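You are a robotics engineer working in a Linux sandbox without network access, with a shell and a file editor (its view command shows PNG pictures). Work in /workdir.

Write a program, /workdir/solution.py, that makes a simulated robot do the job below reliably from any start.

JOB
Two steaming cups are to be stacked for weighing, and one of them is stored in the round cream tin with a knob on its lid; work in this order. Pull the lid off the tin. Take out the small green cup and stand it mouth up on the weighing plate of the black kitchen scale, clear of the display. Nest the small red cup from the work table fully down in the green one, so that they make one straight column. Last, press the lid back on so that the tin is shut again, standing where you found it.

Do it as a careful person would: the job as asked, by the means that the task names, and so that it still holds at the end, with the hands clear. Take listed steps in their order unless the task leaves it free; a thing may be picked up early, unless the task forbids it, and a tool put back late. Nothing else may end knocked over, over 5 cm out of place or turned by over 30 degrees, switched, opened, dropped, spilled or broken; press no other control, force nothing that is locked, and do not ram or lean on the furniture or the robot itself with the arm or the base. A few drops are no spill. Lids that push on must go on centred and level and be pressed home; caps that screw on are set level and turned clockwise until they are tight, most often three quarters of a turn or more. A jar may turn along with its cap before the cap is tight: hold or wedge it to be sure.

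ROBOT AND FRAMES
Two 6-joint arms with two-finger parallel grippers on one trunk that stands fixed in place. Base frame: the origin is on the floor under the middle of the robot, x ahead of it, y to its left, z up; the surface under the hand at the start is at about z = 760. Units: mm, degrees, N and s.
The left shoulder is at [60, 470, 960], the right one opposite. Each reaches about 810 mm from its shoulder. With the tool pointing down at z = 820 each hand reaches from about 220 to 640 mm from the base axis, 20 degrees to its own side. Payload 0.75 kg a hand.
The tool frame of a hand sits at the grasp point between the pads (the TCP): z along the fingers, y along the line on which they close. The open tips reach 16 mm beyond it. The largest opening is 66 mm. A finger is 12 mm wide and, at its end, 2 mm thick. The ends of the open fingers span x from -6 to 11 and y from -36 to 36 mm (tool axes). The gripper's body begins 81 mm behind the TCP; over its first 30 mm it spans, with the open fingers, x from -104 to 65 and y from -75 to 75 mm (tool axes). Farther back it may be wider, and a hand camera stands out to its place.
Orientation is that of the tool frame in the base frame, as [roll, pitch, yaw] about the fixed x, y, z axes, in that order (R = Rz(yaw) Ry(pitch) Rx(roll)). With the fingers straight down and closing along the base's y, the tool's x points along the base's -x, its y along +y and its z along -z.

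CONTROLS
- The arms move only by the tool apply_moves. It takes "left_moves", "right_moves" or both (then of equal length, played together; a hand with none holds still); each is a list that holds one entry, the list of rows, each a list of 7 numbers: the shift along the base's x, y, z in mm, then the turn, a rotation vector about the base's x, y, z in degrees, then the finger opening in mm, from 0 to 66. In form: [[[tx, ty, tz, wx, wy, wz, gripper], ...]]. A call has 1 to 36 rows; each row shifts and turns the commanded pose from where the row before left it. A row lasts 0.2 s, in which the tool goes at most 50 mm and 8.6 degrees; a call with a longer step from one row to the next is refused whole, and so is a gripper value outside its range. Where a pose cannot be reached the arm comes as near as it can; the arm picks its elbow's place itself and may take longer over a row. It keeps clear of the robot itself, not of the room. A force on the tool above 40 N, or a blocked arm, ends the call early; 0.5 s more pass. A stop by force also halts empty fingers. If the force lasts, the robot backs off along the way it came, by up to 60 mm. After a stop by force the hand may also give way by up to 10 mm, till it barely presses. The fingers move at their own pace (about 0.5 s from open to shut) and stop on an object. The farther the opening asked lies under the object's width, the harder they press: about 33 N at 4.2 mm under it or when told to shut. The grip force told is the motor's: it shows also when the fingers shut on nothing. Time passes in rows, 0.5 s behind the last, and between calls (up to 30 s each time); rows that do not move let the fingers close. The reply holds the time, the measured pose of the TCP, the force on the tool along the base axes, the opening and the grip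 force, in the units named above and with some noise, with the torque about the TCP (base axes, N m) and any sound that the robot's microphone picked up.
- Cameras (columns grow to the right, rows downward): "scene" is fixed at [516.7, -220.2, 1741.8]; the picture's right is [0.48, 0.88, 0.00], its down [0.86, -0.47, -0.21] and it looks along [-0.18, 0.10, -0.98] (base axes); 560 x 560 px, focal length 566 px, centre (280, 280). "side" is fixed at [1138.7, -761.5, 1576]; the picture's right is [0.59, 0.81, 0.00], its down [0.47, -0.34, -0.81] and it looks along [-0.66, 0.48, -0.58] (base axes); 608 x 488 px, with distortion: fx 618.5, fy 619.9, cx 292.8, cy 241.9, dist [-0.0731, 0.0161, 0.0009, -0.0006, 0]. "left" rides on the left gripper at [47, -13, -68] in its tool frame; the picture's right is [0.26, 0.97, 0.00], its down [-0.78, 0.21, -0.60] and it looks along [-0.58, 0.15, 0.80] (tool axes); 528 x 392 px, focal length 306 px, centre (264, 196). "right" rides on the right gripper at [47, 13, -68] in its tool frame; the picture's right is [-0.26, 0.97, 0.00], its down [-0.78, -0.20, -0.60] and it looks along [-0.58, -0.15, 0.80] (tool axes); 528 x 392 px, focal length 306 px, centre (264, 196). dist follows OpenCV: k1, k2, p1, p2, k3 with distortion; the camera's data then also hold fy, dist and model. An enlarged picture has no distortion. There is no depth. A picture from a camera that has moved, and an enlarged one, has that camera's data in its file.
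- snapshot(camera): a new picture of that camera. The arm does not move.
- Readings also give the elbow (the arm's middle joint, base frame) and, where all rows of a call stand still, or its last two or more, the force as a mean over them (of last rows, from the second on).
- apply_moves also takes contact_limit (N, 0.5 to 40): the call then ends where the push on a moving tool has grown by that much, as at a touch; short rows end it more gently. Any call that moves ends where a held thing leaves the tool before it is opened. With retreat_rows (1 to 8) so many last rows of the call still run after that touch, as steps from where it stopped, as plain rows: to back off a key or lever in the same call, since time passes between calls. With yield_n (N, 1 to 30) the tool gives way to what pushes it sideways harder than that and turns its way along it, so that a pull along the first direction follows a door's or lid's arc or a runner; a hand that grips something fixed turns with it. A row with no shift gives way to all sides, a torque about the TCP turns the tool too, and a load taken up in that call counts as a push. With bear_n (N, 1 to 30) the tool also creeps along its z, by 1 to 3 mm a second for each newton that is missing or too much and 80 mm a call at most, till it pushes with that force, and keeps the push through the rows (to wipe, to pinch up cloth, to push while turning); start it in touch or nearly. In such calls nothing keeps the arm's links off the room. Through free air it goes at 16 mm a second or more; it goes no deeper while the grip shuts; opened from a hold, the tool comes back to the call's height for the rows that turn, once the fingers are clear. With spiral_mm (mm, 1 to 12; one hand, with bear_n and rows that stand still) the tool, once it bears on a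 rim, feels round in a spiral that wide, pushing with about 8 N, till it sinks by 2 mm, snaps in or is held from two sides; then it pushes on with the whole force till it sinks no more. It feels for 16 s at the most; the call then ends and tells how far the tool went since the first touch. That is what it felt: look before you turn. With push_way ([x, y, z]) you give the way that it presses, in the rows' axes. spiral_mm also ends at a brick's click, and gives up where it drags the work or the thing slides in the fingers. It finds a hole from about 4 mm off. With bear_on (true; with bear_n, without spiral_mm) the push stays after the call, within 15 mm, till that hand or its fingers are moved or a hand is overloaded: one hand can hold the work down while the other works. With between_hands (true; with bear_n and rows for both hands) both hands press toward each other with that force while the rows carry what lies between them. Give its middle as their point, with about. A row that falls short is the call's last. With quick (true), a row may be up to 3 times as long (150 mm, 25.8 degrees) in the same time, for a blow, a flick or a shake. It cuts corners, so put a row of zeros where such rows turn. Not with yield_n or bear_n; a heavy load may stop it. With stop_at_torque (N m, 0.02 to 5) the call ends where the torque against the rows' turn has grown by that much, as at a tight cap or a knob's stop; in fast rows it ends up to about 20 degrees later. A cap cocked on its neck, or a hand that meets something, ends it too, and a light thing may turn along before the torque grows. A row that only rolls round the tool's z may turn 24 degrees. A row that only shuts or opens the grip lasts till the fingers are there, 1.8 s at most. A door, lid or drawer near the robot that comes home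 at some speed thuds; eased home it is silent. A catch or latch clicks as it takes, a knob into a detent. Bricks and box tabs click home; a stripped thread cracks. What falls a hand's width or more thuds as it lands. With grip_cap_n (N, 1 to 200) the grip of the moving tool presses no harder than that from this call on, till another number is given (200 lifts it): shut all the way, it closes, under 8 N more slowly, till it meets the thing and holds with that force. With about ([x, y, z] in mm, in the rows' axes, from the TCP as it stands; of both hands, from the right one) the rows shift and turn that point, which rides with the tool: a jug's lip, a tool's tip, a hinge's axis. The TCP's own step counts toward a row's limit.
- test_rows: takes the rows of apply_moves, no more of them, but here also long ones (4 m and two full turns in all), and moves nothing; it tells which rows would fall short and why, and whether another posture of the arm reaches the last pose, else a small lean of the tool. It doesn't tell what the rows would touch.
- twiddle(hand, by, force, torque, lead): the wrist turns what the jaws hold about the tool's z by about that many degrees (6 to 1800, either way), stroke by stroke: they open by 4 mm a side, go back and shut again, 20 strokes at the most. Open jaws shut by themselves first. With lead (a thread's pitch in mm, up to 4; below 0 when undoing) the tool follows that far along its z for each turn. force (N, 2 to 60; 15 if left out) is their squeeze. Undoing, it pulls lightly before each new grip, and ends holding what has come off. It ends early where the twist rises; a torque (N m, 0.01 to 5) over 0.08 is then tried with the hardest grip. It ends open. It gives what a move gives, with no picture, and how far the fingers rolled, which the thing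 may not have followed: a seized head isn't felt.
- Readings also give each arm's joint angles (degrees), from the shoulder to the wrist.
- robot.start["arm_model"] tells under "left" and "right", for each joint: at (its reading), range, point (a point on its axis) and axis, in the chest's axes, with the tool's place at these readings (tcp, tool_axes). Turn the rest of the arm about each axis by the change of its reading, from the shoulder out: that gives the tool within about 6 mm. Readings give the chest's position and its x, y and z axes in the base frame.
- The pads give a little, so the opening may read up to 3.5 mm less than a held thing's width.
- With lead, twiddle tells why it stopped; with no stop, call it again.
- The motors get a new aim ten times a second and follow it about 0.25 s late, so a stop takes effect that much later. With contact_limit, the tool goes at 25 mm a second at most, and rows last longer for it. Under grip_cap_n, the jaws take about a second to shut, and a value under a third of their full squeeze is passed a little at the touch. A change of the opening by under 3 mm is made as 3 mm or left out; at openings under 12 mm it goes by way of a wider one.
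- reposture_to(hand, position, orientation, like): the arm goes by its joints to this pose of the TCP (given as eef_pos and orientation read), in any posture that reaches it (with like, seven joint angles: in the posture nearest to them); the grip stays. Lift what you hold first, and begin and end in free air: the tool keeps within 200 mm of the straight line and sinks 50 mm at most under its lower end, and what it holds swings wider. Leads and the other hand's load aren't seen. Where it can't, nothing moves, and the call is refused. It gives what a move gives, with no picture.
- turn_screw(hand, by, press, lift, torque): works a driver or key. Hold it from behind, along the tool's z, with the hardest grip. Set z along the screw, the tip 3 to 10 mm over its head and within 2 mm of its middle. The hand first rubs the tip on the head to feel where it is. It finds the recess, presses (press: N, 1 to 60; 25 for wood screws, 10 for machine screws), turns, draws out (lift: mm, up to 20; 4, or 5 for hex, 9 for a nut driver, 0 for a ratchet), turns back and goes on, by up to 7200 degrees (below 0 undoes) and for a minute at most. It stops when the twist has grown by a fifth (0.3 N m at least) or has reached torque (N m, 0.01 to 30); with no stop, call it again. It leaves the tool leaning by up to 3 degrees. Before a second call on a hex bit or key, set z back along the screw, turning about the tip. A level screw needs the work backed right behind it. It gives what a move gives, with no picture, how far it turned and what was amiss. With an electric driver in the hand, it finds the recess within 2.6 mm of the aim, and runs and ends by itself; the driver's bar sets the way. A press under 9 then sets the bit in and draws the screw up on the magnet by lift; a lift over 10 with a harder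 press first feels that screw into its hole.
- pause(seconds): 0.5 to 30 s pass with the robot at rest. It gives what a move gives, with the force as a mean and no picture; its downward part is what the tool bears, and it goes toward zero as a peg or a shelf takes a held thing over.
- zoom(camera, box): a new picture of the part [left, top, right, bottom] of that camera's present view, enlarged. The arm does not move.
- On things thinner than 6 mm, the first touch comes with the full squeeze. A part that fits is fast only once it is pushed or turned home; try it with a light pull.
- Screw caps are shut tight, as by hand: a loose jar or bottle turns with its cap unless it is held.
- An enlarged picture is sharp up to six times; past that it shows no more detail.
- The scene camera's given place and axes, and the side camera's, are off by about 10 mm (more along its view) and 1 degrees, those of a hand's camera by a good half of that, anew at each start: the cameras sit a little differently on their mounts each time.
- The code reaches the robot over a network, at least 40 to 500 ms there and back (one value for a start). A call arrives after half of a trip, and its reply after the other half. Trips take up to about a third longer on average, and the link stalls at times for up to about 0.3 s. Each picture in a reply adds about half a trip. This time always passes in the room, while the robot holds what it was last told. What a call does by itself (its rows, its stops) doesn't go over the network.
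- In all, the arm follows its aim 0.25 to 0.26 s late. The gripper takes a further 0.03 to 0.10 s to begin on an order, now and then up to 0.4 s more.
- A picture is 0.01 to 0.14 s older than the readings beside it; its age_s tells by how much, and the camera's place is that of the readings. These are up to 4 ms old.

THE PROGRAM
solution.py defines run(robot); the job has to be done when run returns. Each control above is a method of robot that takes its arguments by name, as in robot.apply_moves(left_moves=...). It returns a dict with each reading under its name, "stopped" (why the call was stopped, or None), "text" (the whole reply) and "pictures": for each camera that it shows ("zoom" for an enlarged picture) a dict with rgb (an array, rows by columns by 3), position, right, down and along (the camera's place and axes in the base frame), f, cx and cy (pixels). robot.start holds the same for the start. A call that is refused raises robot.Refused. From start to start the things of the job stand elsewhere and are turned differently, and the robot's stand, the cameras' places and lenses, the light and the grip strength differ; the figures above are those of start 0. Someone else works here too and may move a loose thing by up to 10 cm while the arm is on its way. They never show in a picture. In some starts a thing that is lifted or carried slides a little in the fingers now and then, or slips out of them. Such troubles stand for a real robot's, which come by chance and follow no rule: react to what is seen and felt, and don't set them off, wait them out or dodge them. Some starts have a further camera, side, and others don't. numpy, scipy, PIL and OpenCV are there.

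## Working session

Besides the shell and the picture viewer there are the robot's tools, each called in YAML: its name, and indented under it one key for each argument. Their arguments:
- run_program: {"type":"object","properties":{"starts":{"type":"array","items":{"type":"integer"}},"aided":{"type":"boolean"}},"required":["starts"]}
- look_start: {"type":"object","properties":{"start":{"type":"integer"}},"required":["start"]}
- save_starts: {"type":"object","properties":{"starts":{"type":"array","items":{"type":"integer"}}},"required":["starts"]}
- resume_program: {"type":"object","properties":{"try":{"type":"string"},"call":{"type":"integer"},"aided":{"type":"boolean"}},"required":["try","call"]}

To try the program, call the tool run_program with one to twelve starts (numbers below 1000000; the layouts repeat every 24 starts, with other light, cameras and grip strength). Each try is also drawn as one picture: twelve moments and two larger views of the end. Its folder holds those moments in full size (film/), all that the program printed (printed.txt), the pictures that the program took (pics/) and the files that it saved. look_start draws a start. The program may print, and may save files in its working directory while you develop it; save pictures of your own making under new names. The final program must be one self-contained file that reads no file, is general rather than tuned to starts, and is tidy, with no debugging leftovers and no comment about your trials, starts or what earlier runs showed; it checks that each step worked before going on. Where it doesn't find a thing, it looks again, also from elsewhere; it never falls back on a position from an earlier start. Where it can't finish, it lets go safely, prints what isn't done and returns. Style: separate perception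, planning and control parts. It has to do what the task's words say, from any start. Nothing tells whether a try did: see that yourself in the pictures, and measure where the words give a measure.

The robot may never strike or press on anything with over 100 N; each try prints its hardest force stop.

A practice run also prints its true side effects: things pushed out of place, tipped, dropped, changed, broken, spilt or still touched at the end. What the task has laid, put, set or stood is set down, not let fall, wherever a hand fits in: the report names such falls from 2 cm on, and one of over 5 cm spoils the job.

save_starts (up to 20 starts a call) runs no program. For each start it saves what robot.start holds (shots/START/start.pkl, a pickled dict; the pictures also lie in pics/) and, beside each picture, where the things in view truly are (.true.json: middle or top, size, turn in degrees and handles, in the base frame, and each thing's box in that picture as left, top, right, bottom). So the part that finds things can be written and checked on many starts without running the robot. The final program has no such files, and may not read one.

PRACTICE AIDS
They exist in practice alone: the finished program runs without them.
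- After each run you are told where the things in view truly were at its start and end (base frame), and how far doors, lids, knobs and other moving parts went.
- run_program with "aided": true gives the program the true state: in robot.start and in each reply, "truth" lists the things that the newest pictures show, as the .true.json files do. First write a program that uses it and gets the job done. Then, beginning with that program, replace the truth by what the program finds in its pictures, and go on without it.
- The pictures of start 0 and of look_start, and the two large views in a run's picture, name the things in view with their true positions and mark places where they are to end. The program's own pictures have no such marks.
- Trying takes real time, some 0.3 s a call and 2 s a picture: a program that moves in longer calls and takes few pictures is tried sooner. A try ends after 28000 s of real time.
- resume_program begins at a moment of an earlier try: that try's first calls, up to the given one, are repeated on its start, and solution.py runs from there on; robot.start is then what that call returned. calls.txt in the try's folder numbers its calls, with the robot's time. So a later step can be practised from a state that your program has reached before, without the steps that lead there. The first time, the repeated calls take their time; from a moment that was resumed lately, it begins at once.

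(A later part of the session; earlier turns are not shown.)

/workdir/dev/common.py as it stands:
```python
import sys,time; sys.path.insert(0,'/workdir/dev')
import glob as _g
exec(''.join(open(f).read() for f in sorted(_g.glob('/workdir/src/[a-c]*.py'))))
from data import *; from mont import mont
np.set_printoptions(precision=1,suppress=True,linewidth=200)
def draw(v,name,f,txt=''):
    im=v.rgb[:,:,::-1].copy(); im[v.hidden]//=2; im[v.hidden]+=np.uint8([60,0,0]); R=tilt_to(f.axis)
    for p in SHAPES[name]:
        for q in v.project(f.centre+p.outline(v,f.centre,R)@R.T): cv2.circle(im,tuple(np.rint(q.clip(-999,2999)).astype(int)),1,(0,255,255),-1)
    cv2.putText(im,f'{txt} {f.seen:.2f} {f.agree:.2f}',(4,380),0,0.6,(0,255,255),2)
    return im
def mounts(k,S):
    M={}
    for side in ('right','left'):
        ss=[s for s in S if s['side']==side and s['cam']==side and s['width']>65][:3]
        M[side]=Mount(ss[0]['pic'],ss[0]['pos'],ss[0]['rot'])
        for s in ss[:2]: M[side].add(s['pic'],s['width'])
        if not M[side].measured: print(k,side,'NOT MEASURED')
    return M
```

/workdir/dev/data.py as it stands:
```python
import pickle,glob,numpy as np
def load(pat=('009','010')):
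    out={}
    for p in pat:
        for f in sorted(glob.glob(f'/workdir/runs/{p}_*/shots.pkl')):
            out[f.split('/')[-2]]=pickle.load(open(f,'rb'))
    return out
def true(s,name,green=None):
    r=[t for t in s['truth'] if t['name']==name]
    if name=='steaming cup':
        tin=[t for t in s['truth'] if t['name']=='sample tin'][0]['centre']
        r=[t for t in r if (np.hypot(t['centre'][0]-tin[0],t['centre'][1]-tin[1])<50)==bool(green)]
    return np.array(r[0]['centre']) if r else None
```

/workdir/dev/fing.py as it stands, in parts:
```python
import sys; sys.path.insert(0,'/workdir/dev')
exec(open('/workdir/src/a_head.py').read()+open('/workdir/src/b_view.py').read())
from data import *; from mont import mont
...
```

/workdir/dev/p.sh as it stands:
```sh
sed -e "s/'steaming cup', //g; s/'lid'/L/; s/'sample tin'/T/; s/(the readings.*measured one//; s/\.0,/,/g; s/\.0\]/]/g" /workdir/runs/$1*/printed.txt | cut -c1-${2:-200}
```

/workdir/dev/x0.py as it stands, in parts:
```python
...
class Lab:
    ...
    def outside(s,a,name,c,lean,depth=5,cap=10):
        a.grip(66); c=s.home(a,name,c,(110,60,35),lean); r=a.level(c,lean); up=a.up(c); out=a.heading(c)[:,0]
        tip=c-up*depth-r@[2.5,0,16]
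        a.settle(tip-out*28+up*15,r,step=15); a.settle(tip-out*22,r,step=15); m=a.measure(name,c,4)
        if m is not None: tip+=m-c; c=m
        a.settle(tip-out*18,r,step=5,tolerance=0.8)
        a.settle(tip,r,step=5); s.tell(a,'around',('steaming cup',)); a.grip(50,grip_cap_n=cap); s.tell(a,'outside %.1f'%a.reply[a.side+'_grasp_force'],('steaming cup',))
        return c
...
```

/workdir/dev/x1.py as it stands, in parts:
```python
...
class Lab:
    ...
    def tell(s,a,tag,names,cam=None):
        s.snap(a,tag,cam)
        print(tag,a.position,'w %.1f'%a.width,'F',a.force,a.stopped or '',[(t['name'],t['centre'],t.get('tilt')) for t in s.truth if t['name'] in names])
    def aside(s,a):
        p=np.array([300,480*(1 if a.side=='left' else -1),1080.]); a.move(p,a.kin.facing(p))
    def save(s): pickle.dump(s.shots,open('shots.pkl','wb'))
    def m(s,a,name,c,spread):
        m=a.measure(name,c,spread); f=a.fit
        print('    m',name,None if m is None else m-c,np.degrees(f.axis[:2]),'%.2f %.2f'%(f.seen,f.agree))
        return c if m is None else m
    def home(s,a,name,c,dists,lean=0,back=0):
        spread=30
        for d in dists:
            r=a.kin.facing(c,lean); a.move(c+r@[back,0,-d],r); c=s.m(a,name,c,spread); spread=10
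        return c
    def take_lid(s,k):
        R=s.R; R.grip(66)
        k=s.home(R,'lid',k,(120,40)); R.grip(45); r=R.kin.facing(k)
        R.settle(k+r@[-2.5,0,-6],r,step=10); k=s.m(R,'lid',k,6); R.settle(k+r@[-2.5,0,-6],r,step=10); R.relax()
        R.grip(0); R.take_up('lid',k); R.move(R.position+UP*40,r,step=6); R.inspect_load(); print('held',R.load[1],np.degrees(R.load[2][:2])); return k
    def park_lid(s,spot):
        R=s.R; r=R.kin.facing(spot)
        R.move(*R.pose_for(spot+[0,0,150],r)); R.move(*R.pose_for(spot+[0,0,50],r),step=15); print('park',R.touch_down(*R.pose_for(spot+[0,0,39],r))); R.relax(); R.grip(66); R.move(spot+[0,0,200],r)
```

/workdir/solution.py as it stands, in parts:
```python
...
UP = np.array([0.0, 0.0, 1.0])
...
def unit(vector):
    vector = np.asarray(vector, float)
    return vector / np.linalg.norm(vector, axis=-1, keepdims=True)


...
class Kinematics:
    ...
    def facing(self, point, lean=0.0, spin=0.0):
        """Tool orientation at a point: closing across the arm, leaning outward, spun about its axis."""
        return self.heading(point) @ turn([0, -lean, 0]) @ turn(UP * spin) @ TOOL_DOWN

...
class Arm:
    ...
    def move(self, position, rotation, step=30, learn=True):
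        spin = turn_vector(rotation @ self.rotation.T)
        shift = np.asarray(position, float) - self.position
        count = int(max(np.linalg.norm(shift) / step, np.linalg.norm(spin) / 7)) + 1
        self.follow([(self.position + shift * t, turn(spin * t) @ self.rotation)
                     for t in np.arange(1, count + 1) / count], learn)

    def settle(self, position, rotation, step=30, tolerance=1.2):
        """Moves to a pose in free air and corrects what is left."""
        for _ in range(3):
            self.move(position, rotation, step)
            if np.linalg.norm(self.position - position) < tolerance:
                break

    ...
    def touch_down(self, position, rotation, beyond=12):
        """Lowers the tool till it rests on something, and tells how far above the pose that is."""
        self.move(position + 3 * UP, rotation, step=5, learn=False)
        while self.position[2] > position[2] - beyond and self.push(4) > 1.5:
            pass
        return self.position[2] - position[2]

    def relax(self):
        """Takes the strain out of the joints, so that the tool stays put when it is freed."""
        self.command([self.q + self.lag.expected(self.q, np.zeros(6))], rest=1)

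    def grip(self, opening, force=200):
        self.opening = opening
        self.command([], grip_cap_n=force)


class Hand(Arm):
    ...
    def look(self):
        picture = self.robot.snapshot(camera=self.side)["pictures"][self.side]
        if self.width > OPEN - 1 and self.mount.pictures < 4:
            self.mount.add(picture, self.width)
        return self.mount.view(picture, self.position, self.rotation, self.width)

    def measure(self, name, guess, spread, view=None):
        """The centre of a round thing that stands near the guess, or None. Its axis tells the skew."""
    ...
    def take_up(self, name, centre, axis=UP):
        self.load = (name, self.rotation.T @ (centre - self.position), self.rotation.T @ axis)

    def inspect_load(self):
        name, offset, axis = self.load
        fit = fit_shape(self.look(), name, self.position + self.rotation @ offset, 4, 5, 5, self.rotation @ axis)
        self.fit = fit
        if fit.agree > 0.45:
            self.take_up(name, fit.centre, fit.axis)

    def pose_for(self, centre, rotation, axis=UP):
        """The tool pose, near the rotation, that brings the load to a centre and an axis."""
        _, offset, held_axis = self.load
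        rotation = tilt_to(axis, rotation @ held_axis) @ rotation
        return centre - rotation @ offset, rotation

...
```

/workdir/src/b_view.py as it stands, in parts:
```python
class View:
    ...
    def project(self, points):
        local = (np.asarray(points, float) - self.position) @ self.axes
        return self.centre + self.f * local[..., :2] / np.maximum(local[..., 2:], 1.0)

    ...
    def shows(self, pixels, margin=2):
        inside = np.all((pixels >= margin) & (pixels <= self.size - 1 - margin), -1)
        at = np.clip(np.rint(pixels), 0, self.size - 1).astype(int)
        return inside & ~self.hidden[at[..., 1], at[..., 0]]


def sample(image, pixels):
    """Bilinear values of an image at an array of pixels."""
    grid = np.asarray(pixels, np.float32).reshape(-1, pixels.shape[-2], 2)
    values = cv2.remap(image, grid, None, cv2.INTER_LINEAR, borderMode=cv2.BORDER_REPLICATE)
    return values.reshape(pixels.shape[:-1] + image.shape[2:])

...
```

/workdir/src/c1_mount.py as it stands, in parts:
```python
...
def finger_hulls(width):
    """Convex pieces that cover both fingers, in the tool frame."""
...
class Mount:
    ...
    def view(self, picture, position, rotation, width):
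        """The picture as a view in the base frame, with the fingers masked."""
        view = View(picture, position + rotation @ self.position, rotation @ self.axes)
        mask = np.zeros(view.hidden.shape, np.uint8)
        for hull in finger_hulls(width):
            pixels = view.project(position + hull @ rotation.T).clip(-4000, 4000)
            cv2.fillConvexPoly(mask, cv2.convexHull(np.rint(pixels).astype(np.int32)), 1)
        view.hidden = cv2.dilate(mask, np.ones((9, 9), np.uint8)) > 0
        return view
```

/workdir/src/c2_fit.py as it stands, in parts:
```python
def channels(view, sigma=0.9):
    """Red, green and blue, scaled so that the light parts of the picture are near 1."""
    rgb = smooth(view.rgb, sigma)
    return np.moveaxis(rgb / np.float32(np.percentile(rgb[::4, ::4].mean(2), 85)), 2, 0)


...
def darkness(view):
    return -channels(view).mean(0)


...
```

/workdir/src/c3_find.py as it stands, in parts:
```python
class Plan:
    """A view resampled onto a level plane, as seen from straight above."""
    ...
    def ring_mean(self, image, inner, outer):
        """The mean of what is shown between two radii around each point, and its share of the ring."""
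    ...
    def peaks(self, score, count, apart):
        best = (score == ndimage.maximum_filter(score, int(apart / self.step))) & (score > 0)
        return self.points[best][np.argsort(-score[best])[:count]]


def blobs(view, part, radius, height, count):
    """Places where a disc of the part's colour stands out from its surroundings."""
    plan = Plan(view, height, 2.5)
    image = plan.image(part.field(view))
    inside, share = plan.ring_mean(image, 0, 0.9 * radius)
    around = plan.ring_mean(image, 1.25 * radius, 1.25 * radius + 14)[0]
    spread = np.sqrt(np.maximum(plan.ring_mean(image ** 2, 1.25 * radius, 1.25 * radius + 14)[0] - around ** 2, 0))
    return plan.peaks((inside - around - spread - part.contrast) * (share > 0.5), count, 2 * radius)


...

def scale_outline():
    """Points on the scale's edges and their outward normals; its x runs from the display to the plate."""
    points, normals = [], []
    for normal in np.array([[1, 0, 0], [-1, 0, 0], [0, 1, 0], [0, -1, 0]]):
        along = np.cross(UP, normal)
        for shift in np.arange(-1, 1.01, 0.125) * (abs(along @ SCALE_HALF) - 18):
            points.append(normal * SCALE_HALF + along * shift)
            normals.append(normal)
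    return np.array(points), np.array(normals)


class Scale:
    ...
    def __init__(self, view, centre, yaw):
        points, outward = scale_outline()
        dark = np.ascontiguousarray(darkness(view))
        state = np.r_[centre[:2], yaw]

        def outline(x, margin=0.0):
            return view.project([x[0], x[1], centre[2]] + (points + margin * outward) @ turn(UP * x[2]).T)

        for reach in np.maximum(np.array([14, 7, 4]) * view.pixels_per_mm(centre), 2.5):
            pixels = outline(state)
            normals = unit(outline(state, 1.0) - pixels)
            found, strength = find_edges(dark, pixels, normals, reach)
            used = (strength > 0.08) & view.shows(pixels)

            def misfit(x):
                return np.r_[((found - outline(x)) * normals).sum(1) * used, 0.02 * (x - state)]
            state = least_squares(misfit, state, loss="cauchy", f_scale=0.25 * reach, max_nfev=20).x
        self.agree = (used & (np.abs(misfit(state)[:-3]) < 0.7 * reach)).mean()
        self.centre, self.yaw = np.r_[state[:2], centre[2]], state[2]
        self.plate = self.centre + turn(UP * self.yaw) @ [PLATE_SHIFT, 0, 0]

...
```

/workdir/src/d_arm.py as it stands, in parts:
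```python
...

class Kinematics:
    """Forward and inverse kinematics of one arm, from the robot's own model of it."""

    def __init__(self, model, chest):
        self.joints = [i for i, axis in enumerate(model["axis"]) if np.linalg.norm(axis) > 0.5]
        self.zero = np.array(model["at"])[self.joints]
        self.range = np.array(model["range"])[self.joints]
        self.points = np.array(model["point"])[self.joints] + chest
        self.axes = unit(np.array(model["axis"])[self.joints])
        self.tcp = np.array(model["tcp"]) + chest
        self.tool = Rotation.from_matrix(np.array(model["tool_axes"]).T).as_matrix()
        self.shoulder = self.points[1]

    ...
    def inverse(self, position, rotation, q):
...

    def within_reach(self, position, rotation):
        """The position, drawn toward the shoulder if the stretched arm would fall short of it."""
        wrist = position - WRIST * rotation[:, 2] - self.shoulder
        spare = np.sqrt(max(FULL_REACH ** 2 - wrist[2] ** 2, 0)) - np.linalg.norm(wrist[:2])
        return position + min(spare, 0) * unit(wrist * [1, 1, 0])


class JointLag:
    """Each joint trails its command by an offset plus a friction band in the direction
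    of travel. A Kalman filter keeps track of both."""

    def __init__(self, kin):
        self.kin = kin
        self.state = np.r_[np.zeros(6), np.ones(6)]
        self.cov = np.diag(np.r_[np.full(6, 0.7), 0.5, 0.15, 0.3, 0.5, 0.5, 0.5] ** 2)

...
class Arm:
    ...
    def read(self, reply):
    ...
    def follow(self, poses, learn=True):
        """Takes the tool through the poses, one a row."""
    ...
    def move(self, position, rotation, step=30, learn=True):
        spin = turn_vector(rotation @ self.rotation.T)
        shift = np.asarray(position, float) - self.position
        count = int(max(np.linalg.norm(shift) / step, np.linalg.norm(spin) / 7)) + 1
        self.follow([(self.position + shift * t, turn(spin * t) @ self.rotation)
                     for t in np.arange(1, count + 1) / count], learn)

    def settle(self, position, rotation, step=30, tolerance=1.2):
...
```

```bash
cd /workdir && cat > dev/e14.py <<'EOF'
def run(robot):
    s=Lab(robot); L,R=s.L,s.R; C=('steaming cup','sample tin')
    s.aside(L); k=s.take_lid(np.r_[s.tin0[:2],865]); 
    s.park_lid(np.r_[k[:2],k[2]-105]+[0,-180,0])
    c=k-[0,0,72]; T=k-25*UP; spot=T+[150,-60,-51]
    for cap,depth,side in ((6,12,1),(15,12,-1),(30,14,1)):
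        print('---',cap,depth)
        R.grip(66); r=R.kin.facing(c); R.move(T+r@[25,0,-70],r); v=R.look(); T=R.measure('tin',T,20,v); v=R.look(); c=s.m(R,'green',c,20); T=s.m(R,'tin',T,4)
        R.grip(20); u=side*r[:,1]
        at=lambda rho,d: c+u*(rho-10)+r@[-2.5,0,-16+d]
        R.move(at(33,-40),r); 
        for j in range(3):
            R.move(at(33,-7),r,step=12); c=s.m(R,'green',c,4); e=R.rotation.T@(at(33,-7)-R.position); print('   hover',e)
            if abs(e[1])<1 and abs(e[0])<2: break
        R.move(at(32.5,2),r,step=4); s.tell(R,'rim',C)
        R.move(at(26,depth),r,step=4); s.tell(R,'deep',C); print('   depth %.1f'%(c[2]-R.position[2]+16))
        R.relax(); R.grip(0,cap); s.tell(R,'held',C); p=R.position
        axis=unit(UP*np.cos(.37)-u*np.sin(.37)); R.take_up('green',R.position+r@[2.5,0,16-depth]-29.5*(u*np.cos(.37)+UP*np.sin(.37)),axis); l0=R.load
        R.move(p+UP*30-u*10,r,step=8); s.tell(R,'up',C); R.inspect_load(); print('   load',R.load[1],l0[1],np.degrees(R.load[2][:2]),np.degrees(l0[2][:2]),'%.2f %.2f'%(R.fit.seen,R.fit.agree))
        R.move(R.position+UP*70,r,step=15); s.tell(R,'out',C)
        R.move(*R.pose_for(spot+UP*100,r)); R.inspect_load(); s.tell(R,'level',C); print('   load',R.load[1],np.degrees(R.load[2][:2]),'%.2f %.2f'%(R.fit.seen,R.fit.agree))
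        R.move(*R.pose_for(spot+UP*15,r),step=15); print('gap',R.touch_down(*R.pose_for(spot,r))); R.relax(); s.tell(R,'set',C); R.grip(15); s.tell(R,'open',C); R.move(R.position-R.rotation[:,2]*30,R.rotation,step=10); s.tell(R,'away',C)
        R.grip(66); g=s.home(R,'green',spot,(70,24)); r2=R.kin.facing(g); R.settle(g+r2@[-2.5,0,-24],r2); R.move(g+r2@[-2.5,0,-14],r2,step=5); R.grip(45,12); R.take_up('green',g)
        R.move(R.position+UP*100,r2); R.move(*R.pose_for(T+UP*50,r2)); R.move(*R.pose_for(T-UP*35,r2),step=10);  R.touch_down(*R.pose_for(T-UP*47,r2)); R.relax(); R.grip(61); R.move(R.position+UP*30,r2,step=10); s.tell(R,'back',C); c=T-UP*47
    s.save()
EOF
cat src/*.py dev/x1.py dev/e14.py > solution.py
```

```text
(no output)
```

run_program:
  starts: [3]
  aided: true

```text
start 3: the program ran to its end; ended at 222 s after 196 calls; force stops 0; side effects: none; picture: runs/019_start3/film.png
truly, at the start (base frame, mm): sample tin middle [338.0, -110.0, 800.0], turned -90.0 degrees; kitchen scale pan top [356.0, 90.0, 778.0], turned -90.0 degrees; steaming cup middle [314.0, 236.0, 775.0], turned 65.0 degrees; lid middle [338.0, -110.0, 848.0], turned -90.0 degrees; kitchen scale middle [338.0, 90.0, 769.0], turned -90.0 degrees; kitchen scale tare button middle [252.0, 35.0, 779.0], slid to -0.0 (shut 0.0, open 2.0)
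truly, at the end (base frame, mm): sample tin middle [338.0, -110.0, 800.0], turned -84.0 degrees; steaming cup middle [340.0, -108.0, 779.0], turned -111.0 degrees; kitchen scale pan top [356.0, 90.0, 778.0], turned -90.0 degrees; steaming cup middle [314.0, 236.0, 775.0], turned 65.0 degrees; cup top [340.0, -108.0, 768.0], turned -111.0 degrees; kitchen scale tare button middle [252.0, 35.0, 779.0], slid to -0.0 (shut 0.0, open 2.0); lid middle [338.0, -289.0, 782.0], turned -109.0 degrees; kitchen scale middle [338.0, 90.0, 769.0], turned -90.0 degrees; noodle press plunger middle [439.0, 578.0, 800.0], turned -127.0 degrees; mesh steaming mat middle [355.0, 606.0, 767.0], its own corners [[271.0, 757.0, 774.0], [219.0, 494.0, 774.0], [489.0, 512.0, 765.0], [493.0, 744.0, 773.0]], 100% lying open; bamboo tray middle [376.0, 599.0, 765.0], turned -57.0 degrees; dial middle [728.0, -220.0, 808.0], turned to 0.0 degrees (shut 0.0, open 355.0); kitchen timer middle [728.0, -220.0, 777.0], turned -90.0 degrees
truly, parts that move: kitchen scale tare button slides from 0 (shut) to 2 (open) mm: -0 at the start, -0 to -0 on the way, -0 at the end; dial turns from 0 (shut) to 355 (open) degrees: 0 at the start, 0 to 0 on the way, 0 at the end
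ng cup', [314.0, 236.0, 775.0], 0)]
--- 30 14
    m green [ 4.6 -0.1  0.2] [0.3 0.2] 1.00 0.97
    m tin [ 0.1 -0.  -0.2] [-0.7 -0.6] 0.73 0.94
    m green [-3.5  0.8 -0.9] [1.1 0.2] 0.78 0.77
   hover [ 2.6  4.  -1.4]
    m green [ 0.2 -0.2 -0. ] [0.7 0.1] 0.83 0.75
   hover [-2.8  0.3 -2.9]
    m green [ 0.  -0.1  0.4] [0.6 0.1] 0.83 0.73
   hover [-0.5 -0.4 -0.5]
rim [324.2 -83.5 806. ] w 20.4 F [-4.4 -6.   4.5]  [('sample tin', [338.0, -110.0, 800.0], 0), ('steaming cup', [340.0, -110.0, 779.0], 0), ('steaming cup', [314.0, 236.0, 775.0], 0)]
deep [329.1 -89.4 793.3] w 20.4 F [1.7 2.9 5.3]  [('sample tin', [338.0, -110.0, 800.0], 0), ('steaming cup', [342.0, -111.0, 779.0], 0), ('steaming cup', [314.0, 236.0, 775.0], 0)]
   depth 12.8
held [329.5 -89.9 793.6] w 5.4 F [-1.4 -1.9 -0.5]  [('sample tin', [338.0, -110.0, 800.0], 0), ('steaming cup', [349.0, -115.0, 779.0], 1), ('steaming cup', [314.0, 236.0, 775.0], 0)]
up [337.8 -96.3 823.1] w 1.7 F [-1.1 -0.4 -8.8]  [('sample tin', [338.0, -110.0, 800.0], 0), ('steaming cup', [353.0, -119.0, 801.0], 22), ('steaming cup', [314.0, 236.0, 775.0], 0)]
   load [  1.2 -25.6  13.1] [  2.8 -27.5  12.6] [  1.6 -20.8] [  0.1 -20.6] 0.56 0.62
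out [340.6 -95.2 893.2] w 1.7 F [-0.5  0.4 -8.1]  [('sample tin', [338.0, -110.0, 800.0], 0), ('steaming cup', [355.0, -117.0, 870.0], 22), ('steaming cup', [314.0, 236.0, 775.0], 0)]
level [ 465.9 -138.9  887. ] w 1.7 F [-12.5 -14.5  -1.4]  [('sample tin', [338.0, -110.0, 800.0], 0), ('steaming cup', [485.0, -168.0, 873.0], 4), ('steaming cup', [314.0, 236.0, 775.0], 0)]
   load [  1.2 -25.8  12.5] [  2.4 -21.8] 0.56 0.82
gap 9.578417920042398
set [ 469.1 -141.5  797.9] w 1.7 F [10.7 13.1 -0.5]  [('sample tin', [339.0, -110.0, 802.0], 2), ('steaming cup', [488.0, -173.0, 785.0], 4), ('steaming cup', [314.0, 236.0, 775.0], 0)]
open [ 468.7 -141.9  798. ] w 14.6 F [10.8 13.1  0.2]  [('sample tin', [339.0, -110.0, 801.0], 1), ('steaming cup', [487.0, -175.0, 775.0], 0), ('steaming cup', [314.0, 236.0, 775.0], 0)]
away [ 459.5 -134.2  824.5] w 14.6 F [-0.2 -1.3 -8.1]  [('sample tin', [339.0, -110.0, 800.0], 0), ('steaming cup', [487.0, -175.0, 775.0], 0), ('steaming cup', [314.0, 236.0, 775.0], 0)]
    m green [ 1.2 -7.   0.9] [-0.3  0.3] 1.00 0.93
    m green [-1.1 -0.1 -0.4] [-0.4  0.3] 1.00 0.87
back [340.9 -99.1 831.1] w 60.9 F [ 0.3 -1.1 -8.6]  [('sample tin', [338.0, -110.0, 800.0], 0), ('steaming cup', [340.0, -108.0, 779.0], 0), ('steaming cup', [314.0, 236.0, 775.0], 0)]
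```

```bash
cd /workdir && sh dev/p.sh 019 150 | grep -v '  m lid' | sed 's/, (\[314, 236, 775\], 0)//' | head -50
```

```text
held [ 3.1 -0.1  6.5] [-0.1 -0.3]
park 0.038937246970476735
--- 6 12
    m green [ 1.9 -1.8 -0.2] [0.5 0.6] 1.00 0.94
    m tin [-0.  -0.1 -0. ] [-0.4  0.2] 0.78 0.99
    m green [-2.6  2.4 -0.3] [1.8 0.8] 0.77 0.83
   hover [-0.7  3.2  0.8]
    m green [ 0.1  0.1 -0.1] [1.  0.5] 0.83 0.77
   hover [-0.8 -1.4 -0.5]
    m green [ 0.1 -0.4 -0.1] [0.6 0.5] 0.83 0.69
   hover [-0.2 -0.4 -0.9]
rim [323.8 -82.8 806.3] w 20.4 F [-2.7 -5.5  6.3]  [(T, [338, -110, 800], 0), ([338, -110, 779], 0)]
deep [324.8 -90.6 790.7] w 20.7 F [-1.7 -1.3  4.8]  [(T, [338, -110, 800], 0), ([340, -112, 779], 0)]
   depth 15.1
held [326.7 -89.6 791.9] w 6.1 F [-3.9 -5.4  0.3]  [(T, [338, -110, 800], 0), ([343, -118, 779], 1)]
up [336.1 -95.  820.5] w 2.7 F [ 0.1  1.8 -8. ]  [(T, [338, -110, 800], 0), ([349, -120, 797], 21)]
   load [  3.4 -30.5  20.1] [  2.4 -27.5  14.7] [  1.9 -21.3] [  0.2 -20.8] 0.62 0.48
out [336.6 -93.8 889. ] w 2.7 F [ 0.2 -0.3 -8.3]  [(T, [338, -110, 800], 0), ([349, -119, 865], 22)]
level [ 462.7 -135.3  889.5] w 2.7 F [-12.5 -14.3  -1.3]  [(T, [338, -110, 800], 0), ([480, -168, 875], 6)]
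   load [  4.6 -25.8  13.3] [  0.4 -21.6] 0.60 0.81
gap 4.176767947776966
set [ 469.7 -138.4  793.2] w 2.7 F [ 9.1  9.  -1.4]  [(T, [338, -110, 800], 0), ([487, -173, 780], 4)]
open [ 469.1 -138.4  792.9] w 14.6 F [ 6.5  7.8 -2.5]  [(T, [338, -110, 800], 0), ([486, -176, 775], 0)]
away [ 460.4 -130.6  822.4] w 14.6 F [ 4.   3.6 -7.6]  [(T, [338, -110, 800], 0), ([486, -176, 775], 0)]
    m green [ 0.2 -8.7  0.8] [0.1 0.6] 1.00 0.94
    m green [-1.   0.2 -0.4] [-0.3  0.5] 1.00 0.88
back [339.8 -99.2 833.9] w 60.9 F [-0.4  0.2 -8.4]  [(T, [336, -109, 800], 0), ([338, -110, 779], 0)]
--- 15 12
    m green [1.3 1.9 0.9] [ 0.6 -0.1] 1.00 0.89
    m tin [ 0.2 -0.  -0.1] [-1.1 -0.5] 0.74 0.92
    m green [-2.4  1.6 -0.8] [0.7 0.8] 0.61 0.87
   hover [0.7 3.4 2.7]
    m green [-0.1 -0.2 -0.3] [-0.1  0. ] 0.73 0.79
   hover [-0.5  0.2 -0.6]
rim [ 360.  -107.6  809.3] w 20.1 F [-4.3 -4.4  6.8]  [(T, [337, -110, 800], 0), ([338, -110, 779], 0)]
deep [ 352.3 -107.8  794.4] w 20.1 F [2.1 2.2 5.3]  [(T, [337, -110, 800], 0), ([336, -110, 779], 0)]
   depth 11.7
held [ 352.  -107.4  794.7] w 5.4 F [-1.  -0.6 -0.4]  [(T, [337, -110, 800], 0), ([330, -105, 779], 1)]
up [ 345.8 -100.1  825.3] w 2.0 F [ 0.2 -1.1 -8.4]  [(T, [337, -110, 800], 0), ([327, -101, 801], 22)]
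   load [ 0.2 24.4 17.4] [ 2.5 27.4 14.8] [-2.2 21.8] [ 0. 21.] 0.54 0.61
out [346.9 -98.6 895.5] w 2.0 F [-0.3  0.8 -7.9]  [(T, [337, -110, 800], 0), ([328, -99, 872], 22)]
level [ 512.1 -179.7  886.3] w 2.0 F [-20.6 -10.2  -1.5]  [(T, [337, -110, 800], 0), ([488, -169, 873], 4)]
   load [ 3.  24.9 14.3] [-0.2 20.5] 0.43 0.77
gap -1.6190435214130048
set [ 514.9 -176.8  789.6] w 2.0 F [ 8.2  3.9 -2.7]  [(T, [337, -110, 800], 0), ([491, -166, 775], 2)]
open [ 513.9 -177.9  788.7] w 15.0 F [ 8.2  4.3 -2.9]  [(T, [337, -110, 800], 0), ([491, -166, 775], 0)]
away [ 522.6 -184.4  817.4] w 15.0 F [-1.   0.1 -7.8]  [(T, [337, -110, 800], 0), ([491, -166, 775], 0)]
    m green [5.2 1.9 1.3] [0.3 0.2] 1.00 0.97
    m green [-1.3 -0.1 -1. ] [-0.1  0.1] 1.00 0.90
back [ 341.  -100.1  833.5] w 59.2 F [-0.4 -0.7 -8.4]  [(T, [338, -110, 800], 0), ([340, -110, 779], 0)]
```

```bash
cd /workdir && cat > dev/t10.py <<'EOF'
from common import *
import json
for i in range(24):
    T={}
    for f in glob.glob(f'/workdir/shots/{i}/pics/*.true.json'):
        for t in json.load(open(f))['things']: T[t['name']]=t
    P=lambda n: np.array(T[n].get('centre',T[n].get('top')))
    red,pan,tin=P('steaming cup'),P('kitchen scale pan'),P('lid')
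    SL,SR=np.array([60,470.]),np.array([60,-470.])
    d=lambda p,s: np.linalg.norm(p[:2]-s)
    o=[]
    for n in T:
        if n in('steaming cup','kitchen scale pan','lid','sample tin','kitchen scale','kitchen scale tare button'): continue
        c=P(n); 
        if d(c,red[:2])<380 and 'nest' not in n and 'mat' not in n: o.append('%s %s'%(n[-10:],(c-red)[:2].astype(int)))
    print(i,'red',red[:2].astype(int),'pan',pan[:2].astype(int),'red R/L %d %d pan R/L %d %d'%(d(red,SR),d(red,SL),d(pan,SR),d(pan,SL)),*o)
EOF
python dev/t10.py
```

```text
0 red [403  39] pan [ 544 -160] red R/L 613 550 pan R/L 574 794 ss plunger [ 36 289] ess barrel [  2 316] amboo tray [-27 310] die cap [-33 343]
1 red [495  14] pan [ 564 -160] red R/L 650 630 pan R/L 591 806 ss plunger [-56 314] ess barrel [-90 341] amboo tray [-119  335]
2 red [513 185] pan [468 -45] red R/L 796 535 pan R/L 589 657
3 red [314 236] pan [356  90] red R/L 750 345 pan R/L 633 481
4 red [470 184] pan [429  40] red R/L 771 499 pan R/L 629 566
5 red [432 214] pan [468  74] red R/L 778 451 pan R/L 680 568
6 red [257 229] pan [396  90] red R/L 726 311 pan R/L 653 507
7 red [261 182] pan [438  40] red R/L 682 351 pan R/L 634 572
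8 red [502  91] pan [468 -77] red R/L 714 582 pan R/L 566 682
9 red [315 175] pan [346  40] red R/L 693 389 pan R/L 584 516
10 red [318 148] pan [468 -94] red R/L 669 412 pan R/L 554 696
11 red [354 194] pan [429  40] red R/L 726 403 pan R/L 629 566
12 red [346 103] pan [468 -79] red R/L 640 465 pan R/L 565 684
13 red [437 188] pan [458 -10] red R/L 758 470 pan R/L 608 623
14 red [369 139] pan [468 -43] red R/L 682 452 pan R/L 590 655
15 red [345 142] pan [ 468 -135] red R/L 675 434 pan R/L 527 729
16 red [472 273] pan [468 128] red R/L 849 456 pan R/L 723 532
17 red [430 112] pan [468 -74] red R/L 689 514 pan R/L 568 680
18 red [459  85] pan [ 518 -124] red R/L 683 554 pan R/L 574 750
19 red [420 171] pan [466 -10] red R/L 735 467 pan R/L 613 628
20 red [527  79] pan [468 -82] red R/L 720 609 pan R/L 563 686
21 red [401 135] pan [467 -10] red R/L 694 478 pan R/L 614 629
22 red [284 -23] pan [ 349 -160] red R/L 499 541 pan R/L 423 693
23 red [434 279] pan [359  90] red R/L 837 419 pan R/L 634 483
```

```bash
cd /workdir && cat > src/a_head.py <<'EOF'
"""Opens the tin, stands its green cup on the scale, nests the red cup in it and shuts the tin.

Lengths are in mm and angles in degrees, in the robot's base frame. A cup's or the tin's
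place is the middle of its rim; the lid's place is the middle of its knob.
"""
import cv2
import numpy as np
from scipy import ndimage
from scipy.optimize import least_squares
from scipy.spatial.transform import Rotation

UP = np.array([0.0, 0.0, 1.0])
FLAT = np.array([1.0, 1.0, 0.0])

TOOL_DOWN = np.diag([-1.0, 1.0, -1.0])
FINGERTIP = np.array([2.5, 0.0, 16.0])
OPEN = 66.0
WRIST = 200.0
LINK = 303.0
EASY_REACH, FULL_REACH = 592.0, 600.0

TABLE = 760.0
SCALE_HALF = np.array([110.0, 85.0, 0.0])
SCALE_HEIGHT = 18.0
PLATE_SHIFT = 18.0
CUP_RADIUS, CUP_HEIGHT, CUP_SLOPE, NEST_STEP = 30.0, 29.0, 21.5, 11.0
TIN_RADIUS, TIN_HEIGHT = 63.5, 80.0
LID_RADIUS, LID_HEIGHT, LID_OVERLAP = 66.0, 39.0, 14.0


class Setback(Exception):
    """A step did not go as planned, and is to be taken up again from what is seen."""


def turn(vector):
    """Rotation matrix of a rotation vector."""
    return cv2.Rodrigues(np.radians(np.asarray(vector, float)))[0]


def turn_vector(matrix):
    return Rotation.from_matrix(matrix).as_rotvec(degrees=True)


def unit(vector):
    vector = np.asarray(vector, float)
    return vector / np.maximum(np.linalg.norm(vector, axis=-1, keepdims=True), 1e-9)


def tilt_to(axis, start=UP):
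    """The least rotation that takes the unit vector start to axis."""
    cross = np.cross(start, axis)
    return turn(unit(cross) * np.degrees(np.arctan2(np.linalg.norm(cross), np.dot(start, axis))))


def apart(first, second):
    """Level distance between points."""
    return np.linalg.norm((np.asarray(first) - second)[..., :2], axis=-1)


def at_height(point, height):
    return np.r_[point[:2], height]


# ---------------------------------------------------------------- perception

EOF
python - <<'EOF'
s=open('/workdir/src/b_view.py').read()
s=s.replace('''        return inside & ~self.hidden[at[..., 1], at[..., 0]]
''','''        return inside & ~self.hidden[at[..., 1], at[..., 0]]

    def hide(self, points):
        """Marks what the convex hull of the points covers."""
        hull = cv2.convexHull(np.rint(self.project(points).clip(-4000, 4000)).astype(np.int32))
        mask = cv2.fillConvexPoly(np.zeros(self.hidden.shape, np.uint8), hull, 1)
        self.hidden |= cv2.dilate(mask, np.ones((9, 9), np.uint8)) > 0
''')
open('/workdir/src/b_view.py','w').write(s)
s=open('/workdir/src/c1_mount.py').read()
s=s[:s.index("        mask = np.zeros(view.hidden.shape")]+'''        for hull in finger_hulls(width):
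            view.hide(position + hull @ rotation.T)
        return view
'''
open('/workdir/src/c1_mount.py','w').write(s)

s=open('/workdir/src/c3_find.py').read()
a=s.index('def blobs('); b=s.index('def scale_outline')
s=s[:a]+'''def blob_score(plan, view, name):
    """How much a disc of the thing's colour stands out from the ring around it."""
    r, g, b = channels(view)
    if name == "lid":
        image = plan.image((r - b) / (r + b + 0.05))
        inside, share = plan.ring_mean(image, 0, 9)
        around = plan.ring_mean(image, 15, 48)[0]
        spread = np.sqrt(np.maximum(plan.ring_mean(image ** 2, 15, 48)[0] - around ** 2, 0))
        light = plan.ring_mean(plan.image(g), 15, 48)[0]
        return (inside - around - 4 * spread - 0.05) * (light > 0.6) * (share > 0.7)
    if name == "tin":
        image = plan.image(-np.log((r + g + b) / 3 + 0.05))
        inside, share = plan.ring_mean(image, 35, 58)
        around = plan.ring_mean(image, 66, 78)[0]
        grey = np.abs(plan.ring_mean(image, 35, 58)[0] - 0.8) < 0.7
        return (inside - around - 0.15) * grey * (share > 0.4)
    own, other, least = (r, g, 0.28) if name == "red" else (g, r, 0.2)
    image = plan.image((own - np.maximum(other, b)) / (own + 0.1))
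    inside, share = plan.ring_mean(image, 0, 27)
    return (inside - np.maximum(plan.ring_mean(image, 42, 54)[0], 0) - least) * (share > 0.4)


def find_round(view, name, height, count=2):
    """The likeliest places of a round thing in the view, if it stands at about that height."""
    plan = Plan(view, height, 2.5)
    return list(plan.peaks(blob_score(plan, view, name), count, 60))


'''+s[b:]
s=s.replace("dark = np.ascontiguousarray(darkness(view))","dark = -np.log(0.08 - darkness(view))")
s=s.replace("used = (strength > 0.08) & view.shows(pixels)","shown = view.shows(pixels)\n            used = (strength > 0.15) & shown")
s=s.replace("self.agree = (used & (np.abs(misfit(state)[:-3]) < 0.7 * reach)).mean()","self.seen = shown.mean()\n        self.agree = (used & (np.abs(misfit(state)[:-3]) < 0.7 * reach)).sum() / max(shown.sum(), 1)")
s+='''

def clutter_map(view, step=4.0):
    """The table as a plan, and how unlike the bare table each of its points looks."""
    plan = Plan(view, TABLE, step, (130, -860), (800, 700))
    logs = np.log(cv2.medianBlur(plan.image(np.dstack(channels(view))), 5) + 0.05)
    light, tint = logs.mean(2), logs - logs.mean(2, keepdims=True)
    usual = plan.shown & (np.abs(light - np.percentile(light[plan.shown], 70)) < 0.3)
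    odd = np.maximum(np.linalg.norm(tint - np.median(tint[usual], 0), axis=2) / 0.18,
                     np.abs(light - np.median(light[usual])) / 0.6)
    edges = ndimage.gaussian_gradient_magnitude(light, 1.0) / 0.07
    return plan, np.where(plan.shown, np.maximum(odd, edges), np.inf)


def free_spots(view, radius):
    """Points of the table that have bare table all round them, and how far it reaches."""
    plan, clutter = clutter_map(view)
    room = ndimage.distance_transform_edt(np.pad(clutter < 1, 1))[1:-1, 1:-1] * plan.step
    free = room[::3, ::3] > radius
    return plan.points[::3, ::3][free], room[::3, ::3][free]
'''
open('/workdir/src/c3_find.py','w').write(s)

s=open('/workdir/src/d_arm.py').read()
a=s.index('class Kinematics'); b=s.index('class JointLag')
kin=s[a:b]
kin=kin.replace("        self.range = np.array(model[\"range\"])[self.joints]\n","")
kin=kin.replace('''    def within_reach(self''','''    def strain(self, position, rotation):
        """Below 1 where the arm holds the pose well, neither stretched nor with a straight wrist."""
        wrist = position - WRIST * rotation[:, 2]
        reach, height = apart(wrist, self.shoulder), wrist[2] - self.shoulder[2]
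        span = np.hypot(reach, height)
        pitch = np.arccos(min(span / (2 * LINK), 1)) - np.arctan2(height, reach)
        bend = rotation[:, 2] @ self.heading(wrist) @ [-np.sin(pitch), 0, -np.cos(pitch)]
        return max(1 + (span - EASY_REACH) / 90, 1 + (0.27 - bend) / 0.3, 1 + (200 - reach) / 60, 0)

    def within_reach(self''').replace("wrist * [1, 1, 0]","wrist * FLAT")
open('/workdir/src/d1_plan.py','w').write('''

# ------------------------------------------------------------------ planning

'''+kin+'''class Pinch:
    """A hold on a cup's wall, with one finger inside the cup and one outside."""

    OPENING = 20.0

    def __init__(self, kin, cup, spin, side, tilt):
        around = kin.heading(cup) @ turn(UP * spin)
        self.side, self.tilt = side, tilt
        self.outward = side * around[:, 1]
        self.rotation = around @ turn([-side * tilt, 0, 0]) @ TOOL_DOWN
        self.inset = 0.0

    def pose(self, cup, depth, back=0.0):
        """The tool's pose with the fingertips depth below the rim, drawn back along the fingers."""
        radius = CUP_RADIUS - self.inset - depth * np.tan(np.radians(CUP_SLOPE))
        tips = cup + radius * self.outward - depth * UP
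        return tips - self.rotation @ (FINGERTIP + back * UP), self.rotation

    def held(self, depth):
        """The centre and axis in the tool frame of a cup that has settled against the pads."""
        axis = turn([-self.side * CUP_SLOPE, 0, 0]) @ -UP
        across = turn([-self.side * CUP_SLOPE, 0, 0]) @ [0, -self.side * CUP_RADIUS, 0]
        return FINGERTIP - UP * depth / np.cos(np.radians(CUP_SLOPE)) + across, axis


SPINS = (0, 20, -20, 40, -40, 60, -60, 85, -85)
BODY_UNDERSIDE = np.array([[x, y, -81] for x in range(-104, 66, 28) for y in range(-75, 76, 25)])


def pose_cost(kin, pose, tin):
    """Below 1 where the arm reaches a pose well and the gripper's body stays clear of the tin."""
    position, rotation = pose
    body = position + BODY_UNDERSIDE @ rotation.T
    near = body[apart(body, tin) < TIN_RADIUS + 20]
    blocked = len(near) and near[:, 2].min() < tin[2] + 12
    twist = np.abs(turn_vector(kin.facing(position).T @ rotation)[2])
    return kin.strain(position, rotation) * 0.97 + 0.0003 * twist + blocked


def plan_pinch(kin, cup, tin, target=None):
    """The cheapest pinch on a cup that stands free, as (cost, pinch); with a target, it
    also has to stand the cup there."""
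    def best(place, side, tilts):
        pinches = [Pinch(kin, place, spin, side, tilt) for tilt in tilts for spin in SPINS]
        costs = [max(pose_cost(kin, p.pose(place, 10), tin), 0.8 + abs(p.tilt - CUP_SLOPE) / 80
                     if p.tilt != CUP_SLOPE else 0) for p in pinches]
        return min(costs), pinches[int(np.argmin(costs))]

    plans = []
    for side in (1, -1):
        cost, pinch = best(cup, side, (CUP_SLOPE, 28, 34, 0))
        onward = 0 if target is None else best(target, side, (CUP_SLOPE,))[0]
        plans.append((max(cost, onward) + 0.01 * (cost + onward), pinch))
    return min(plans, key=lambda plan: plan[0])


def plan_pinch_in_tin(kin, cup, tin, target):
    """An upright pinch at the cup's widest gap to the tin, that can stand it on the target."""
    def cost(pinch):
        onward = min(pose_cost(kin, Pinch(kin, target, spin, pinch.side, CUP_SLOPE).pose(target, 10), tin)
                     for spin in SPINS)
        return (0.4 * (cup - tin) @ pinch.outward + min(onward, 1)
                + 10 * max(pose_cost(kin, pinch.pose(cup, -15), tin) - 0.9, 0)
                + 0.005 * abs(turn_vector(kin.facing(cup).T @ pinch.rotation)[2]))
    pinch = min((Pinch(kin, cup, spin, side, 0) for side in (1, -1) for spin in SPINS), key=cost)
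    pinch.inset = float(np.clip(7.5 + 0.5 * (cup - tin) @ pinch.outward, 0, 7.5))
    return pinch


def least_lean(kin, point, back=0.0):
    """The tool pose that points at a point from a distance, leaning outward no more than it must."""
    for lean in range(0, 41, 5):
        rotation = kin.facing(point, lean)
        position = point - rotation @ (back * UP)
        if apart(position - WRIST * rotation[:, 2], kin.shoulder) < 0.93 * EASY_REACH:
            break
    return position, rotation


''')
arm='''# ------------------------------------------------------------------- control

'''+s[b:]
arm=arm.replace('''        spin = turn_vector(rotation @ self.rotation.T)
        shift = np.asarray(position, float) - self.position
        count = int(max(np.linalg.norm(shift) / step, np.linalg.norm(spin) / 7)) + 1
        self.follow([(self.position + shift * t, turn(spin * t) @ self.rotation)
                     for t in np.arange(1, count + 1) / count], learn)
''','''        """A straight move, in which the tool turns evenly as seen from the shoulder."""
        heading = self.kin.heading
        begin = heading(self.position).T @ self.rotation
        spin = turn_vector(heading(position).T @ rotation @ begin.T)
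        shift = position - self.position
        count = int(max(np.linalg.norm(shift) / step, np.linalg.norm(spin) / 7)) + 1
        self.follow([(self.position + shift * t, heading(self.position + shift * t) @ turn(spin * t) @ begin)
                     for t in np.arange(1, count + 1) / count], learn)
''')
open('/workdir/src/d2_arm.py','w').write(arm)
EOF
rm src/d_arm.py; cat dev/e14.py >/dev/null; python - <<'EOF'
import sys; sys.path.insert(0,'/workdir/dev')
from common import *
exec(open('/workdir/src/d1_plan.py').read())
st=pickle.load(open('/workdir/shots/0/start.pkl','rb'))
kin=Kinematics(st['arm_model']['right'],np.array(st['chest position']))
p=Pinch(kin,np.array([400,-470,790.]),0,1,21.5); print(p.held(12.5)); pos,r=p.pose(np.array([400,-470,790.]),12.5); print(r.T@([400,-470,790.]-pos), r.T@UP)
p=Pinch(kin,np.array([400,-470,790.]),0,-1,21.5); print(p.held(12.5)); pos,r=p.pose(np.array([400,-470,790.]),12.5); print(r.T@([400,-470,790.]-pos), r.T@UP)
for d in (250,300,400,500,600,650,690,720):
    c=np.array([60+d,-470,789.]); cost,p=plan_pinch(kin,c,np.array([0,0,840.])); q=kin.inverse(*p.pose(c,10),kin.zero); print(d,'%.2f'%cost,p.outward,p.tilt,q)
EOF
```

```text
(array([  2.5, -27.9,  13.6]), array([ 0. , -0.4, -0.9]))
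[  2.5 -27.9  13.6] [ 0.  -0.4 -0.9]
(array([ 2.5, 27.9, 13.6]), array([ 0. ,  0.4, -0.9]))
[ 2.5 27.9 13.6] [ 0.   0.4 -0.9]
250 0.00 [0. 1. 0.] 21.5 [ 22.6  12.7 137.4 -29.9  42.6  47. ]
300 0.00 [0. 1. 0.] 21.5 [ 19.2  18.2 127.2 -28.8  45.8  41.4]
400 0.00 [0. 1. 0.] 21.5 [ 14.6  30.1 104.3 -25.9  54.2  31.5]
500 0.00 [-0.3  0.9  0. ] 21.5 [ 12.1  38.9  87.2 -26.7  54.    7.9]
600 0.03 [-1.   0.1  0. ] 21.5 [  1.4  41.9  81.3  -4.1  35.6 -80.8]
650 0.50 [-1.   0.1  0. ] 21.5 [  1.2  51.3  62.5  -3.3  44.8 -81.9]
690 0.89 [-1.   0.1  0. ] 28 [  1.4  56.6  54.2  -4.6  41.5 -81. ]
720 0.97 [-1.   0.1  0. ] 34 [  1.5  60.7  48.3  -6.1  37.4 -79.8]
```

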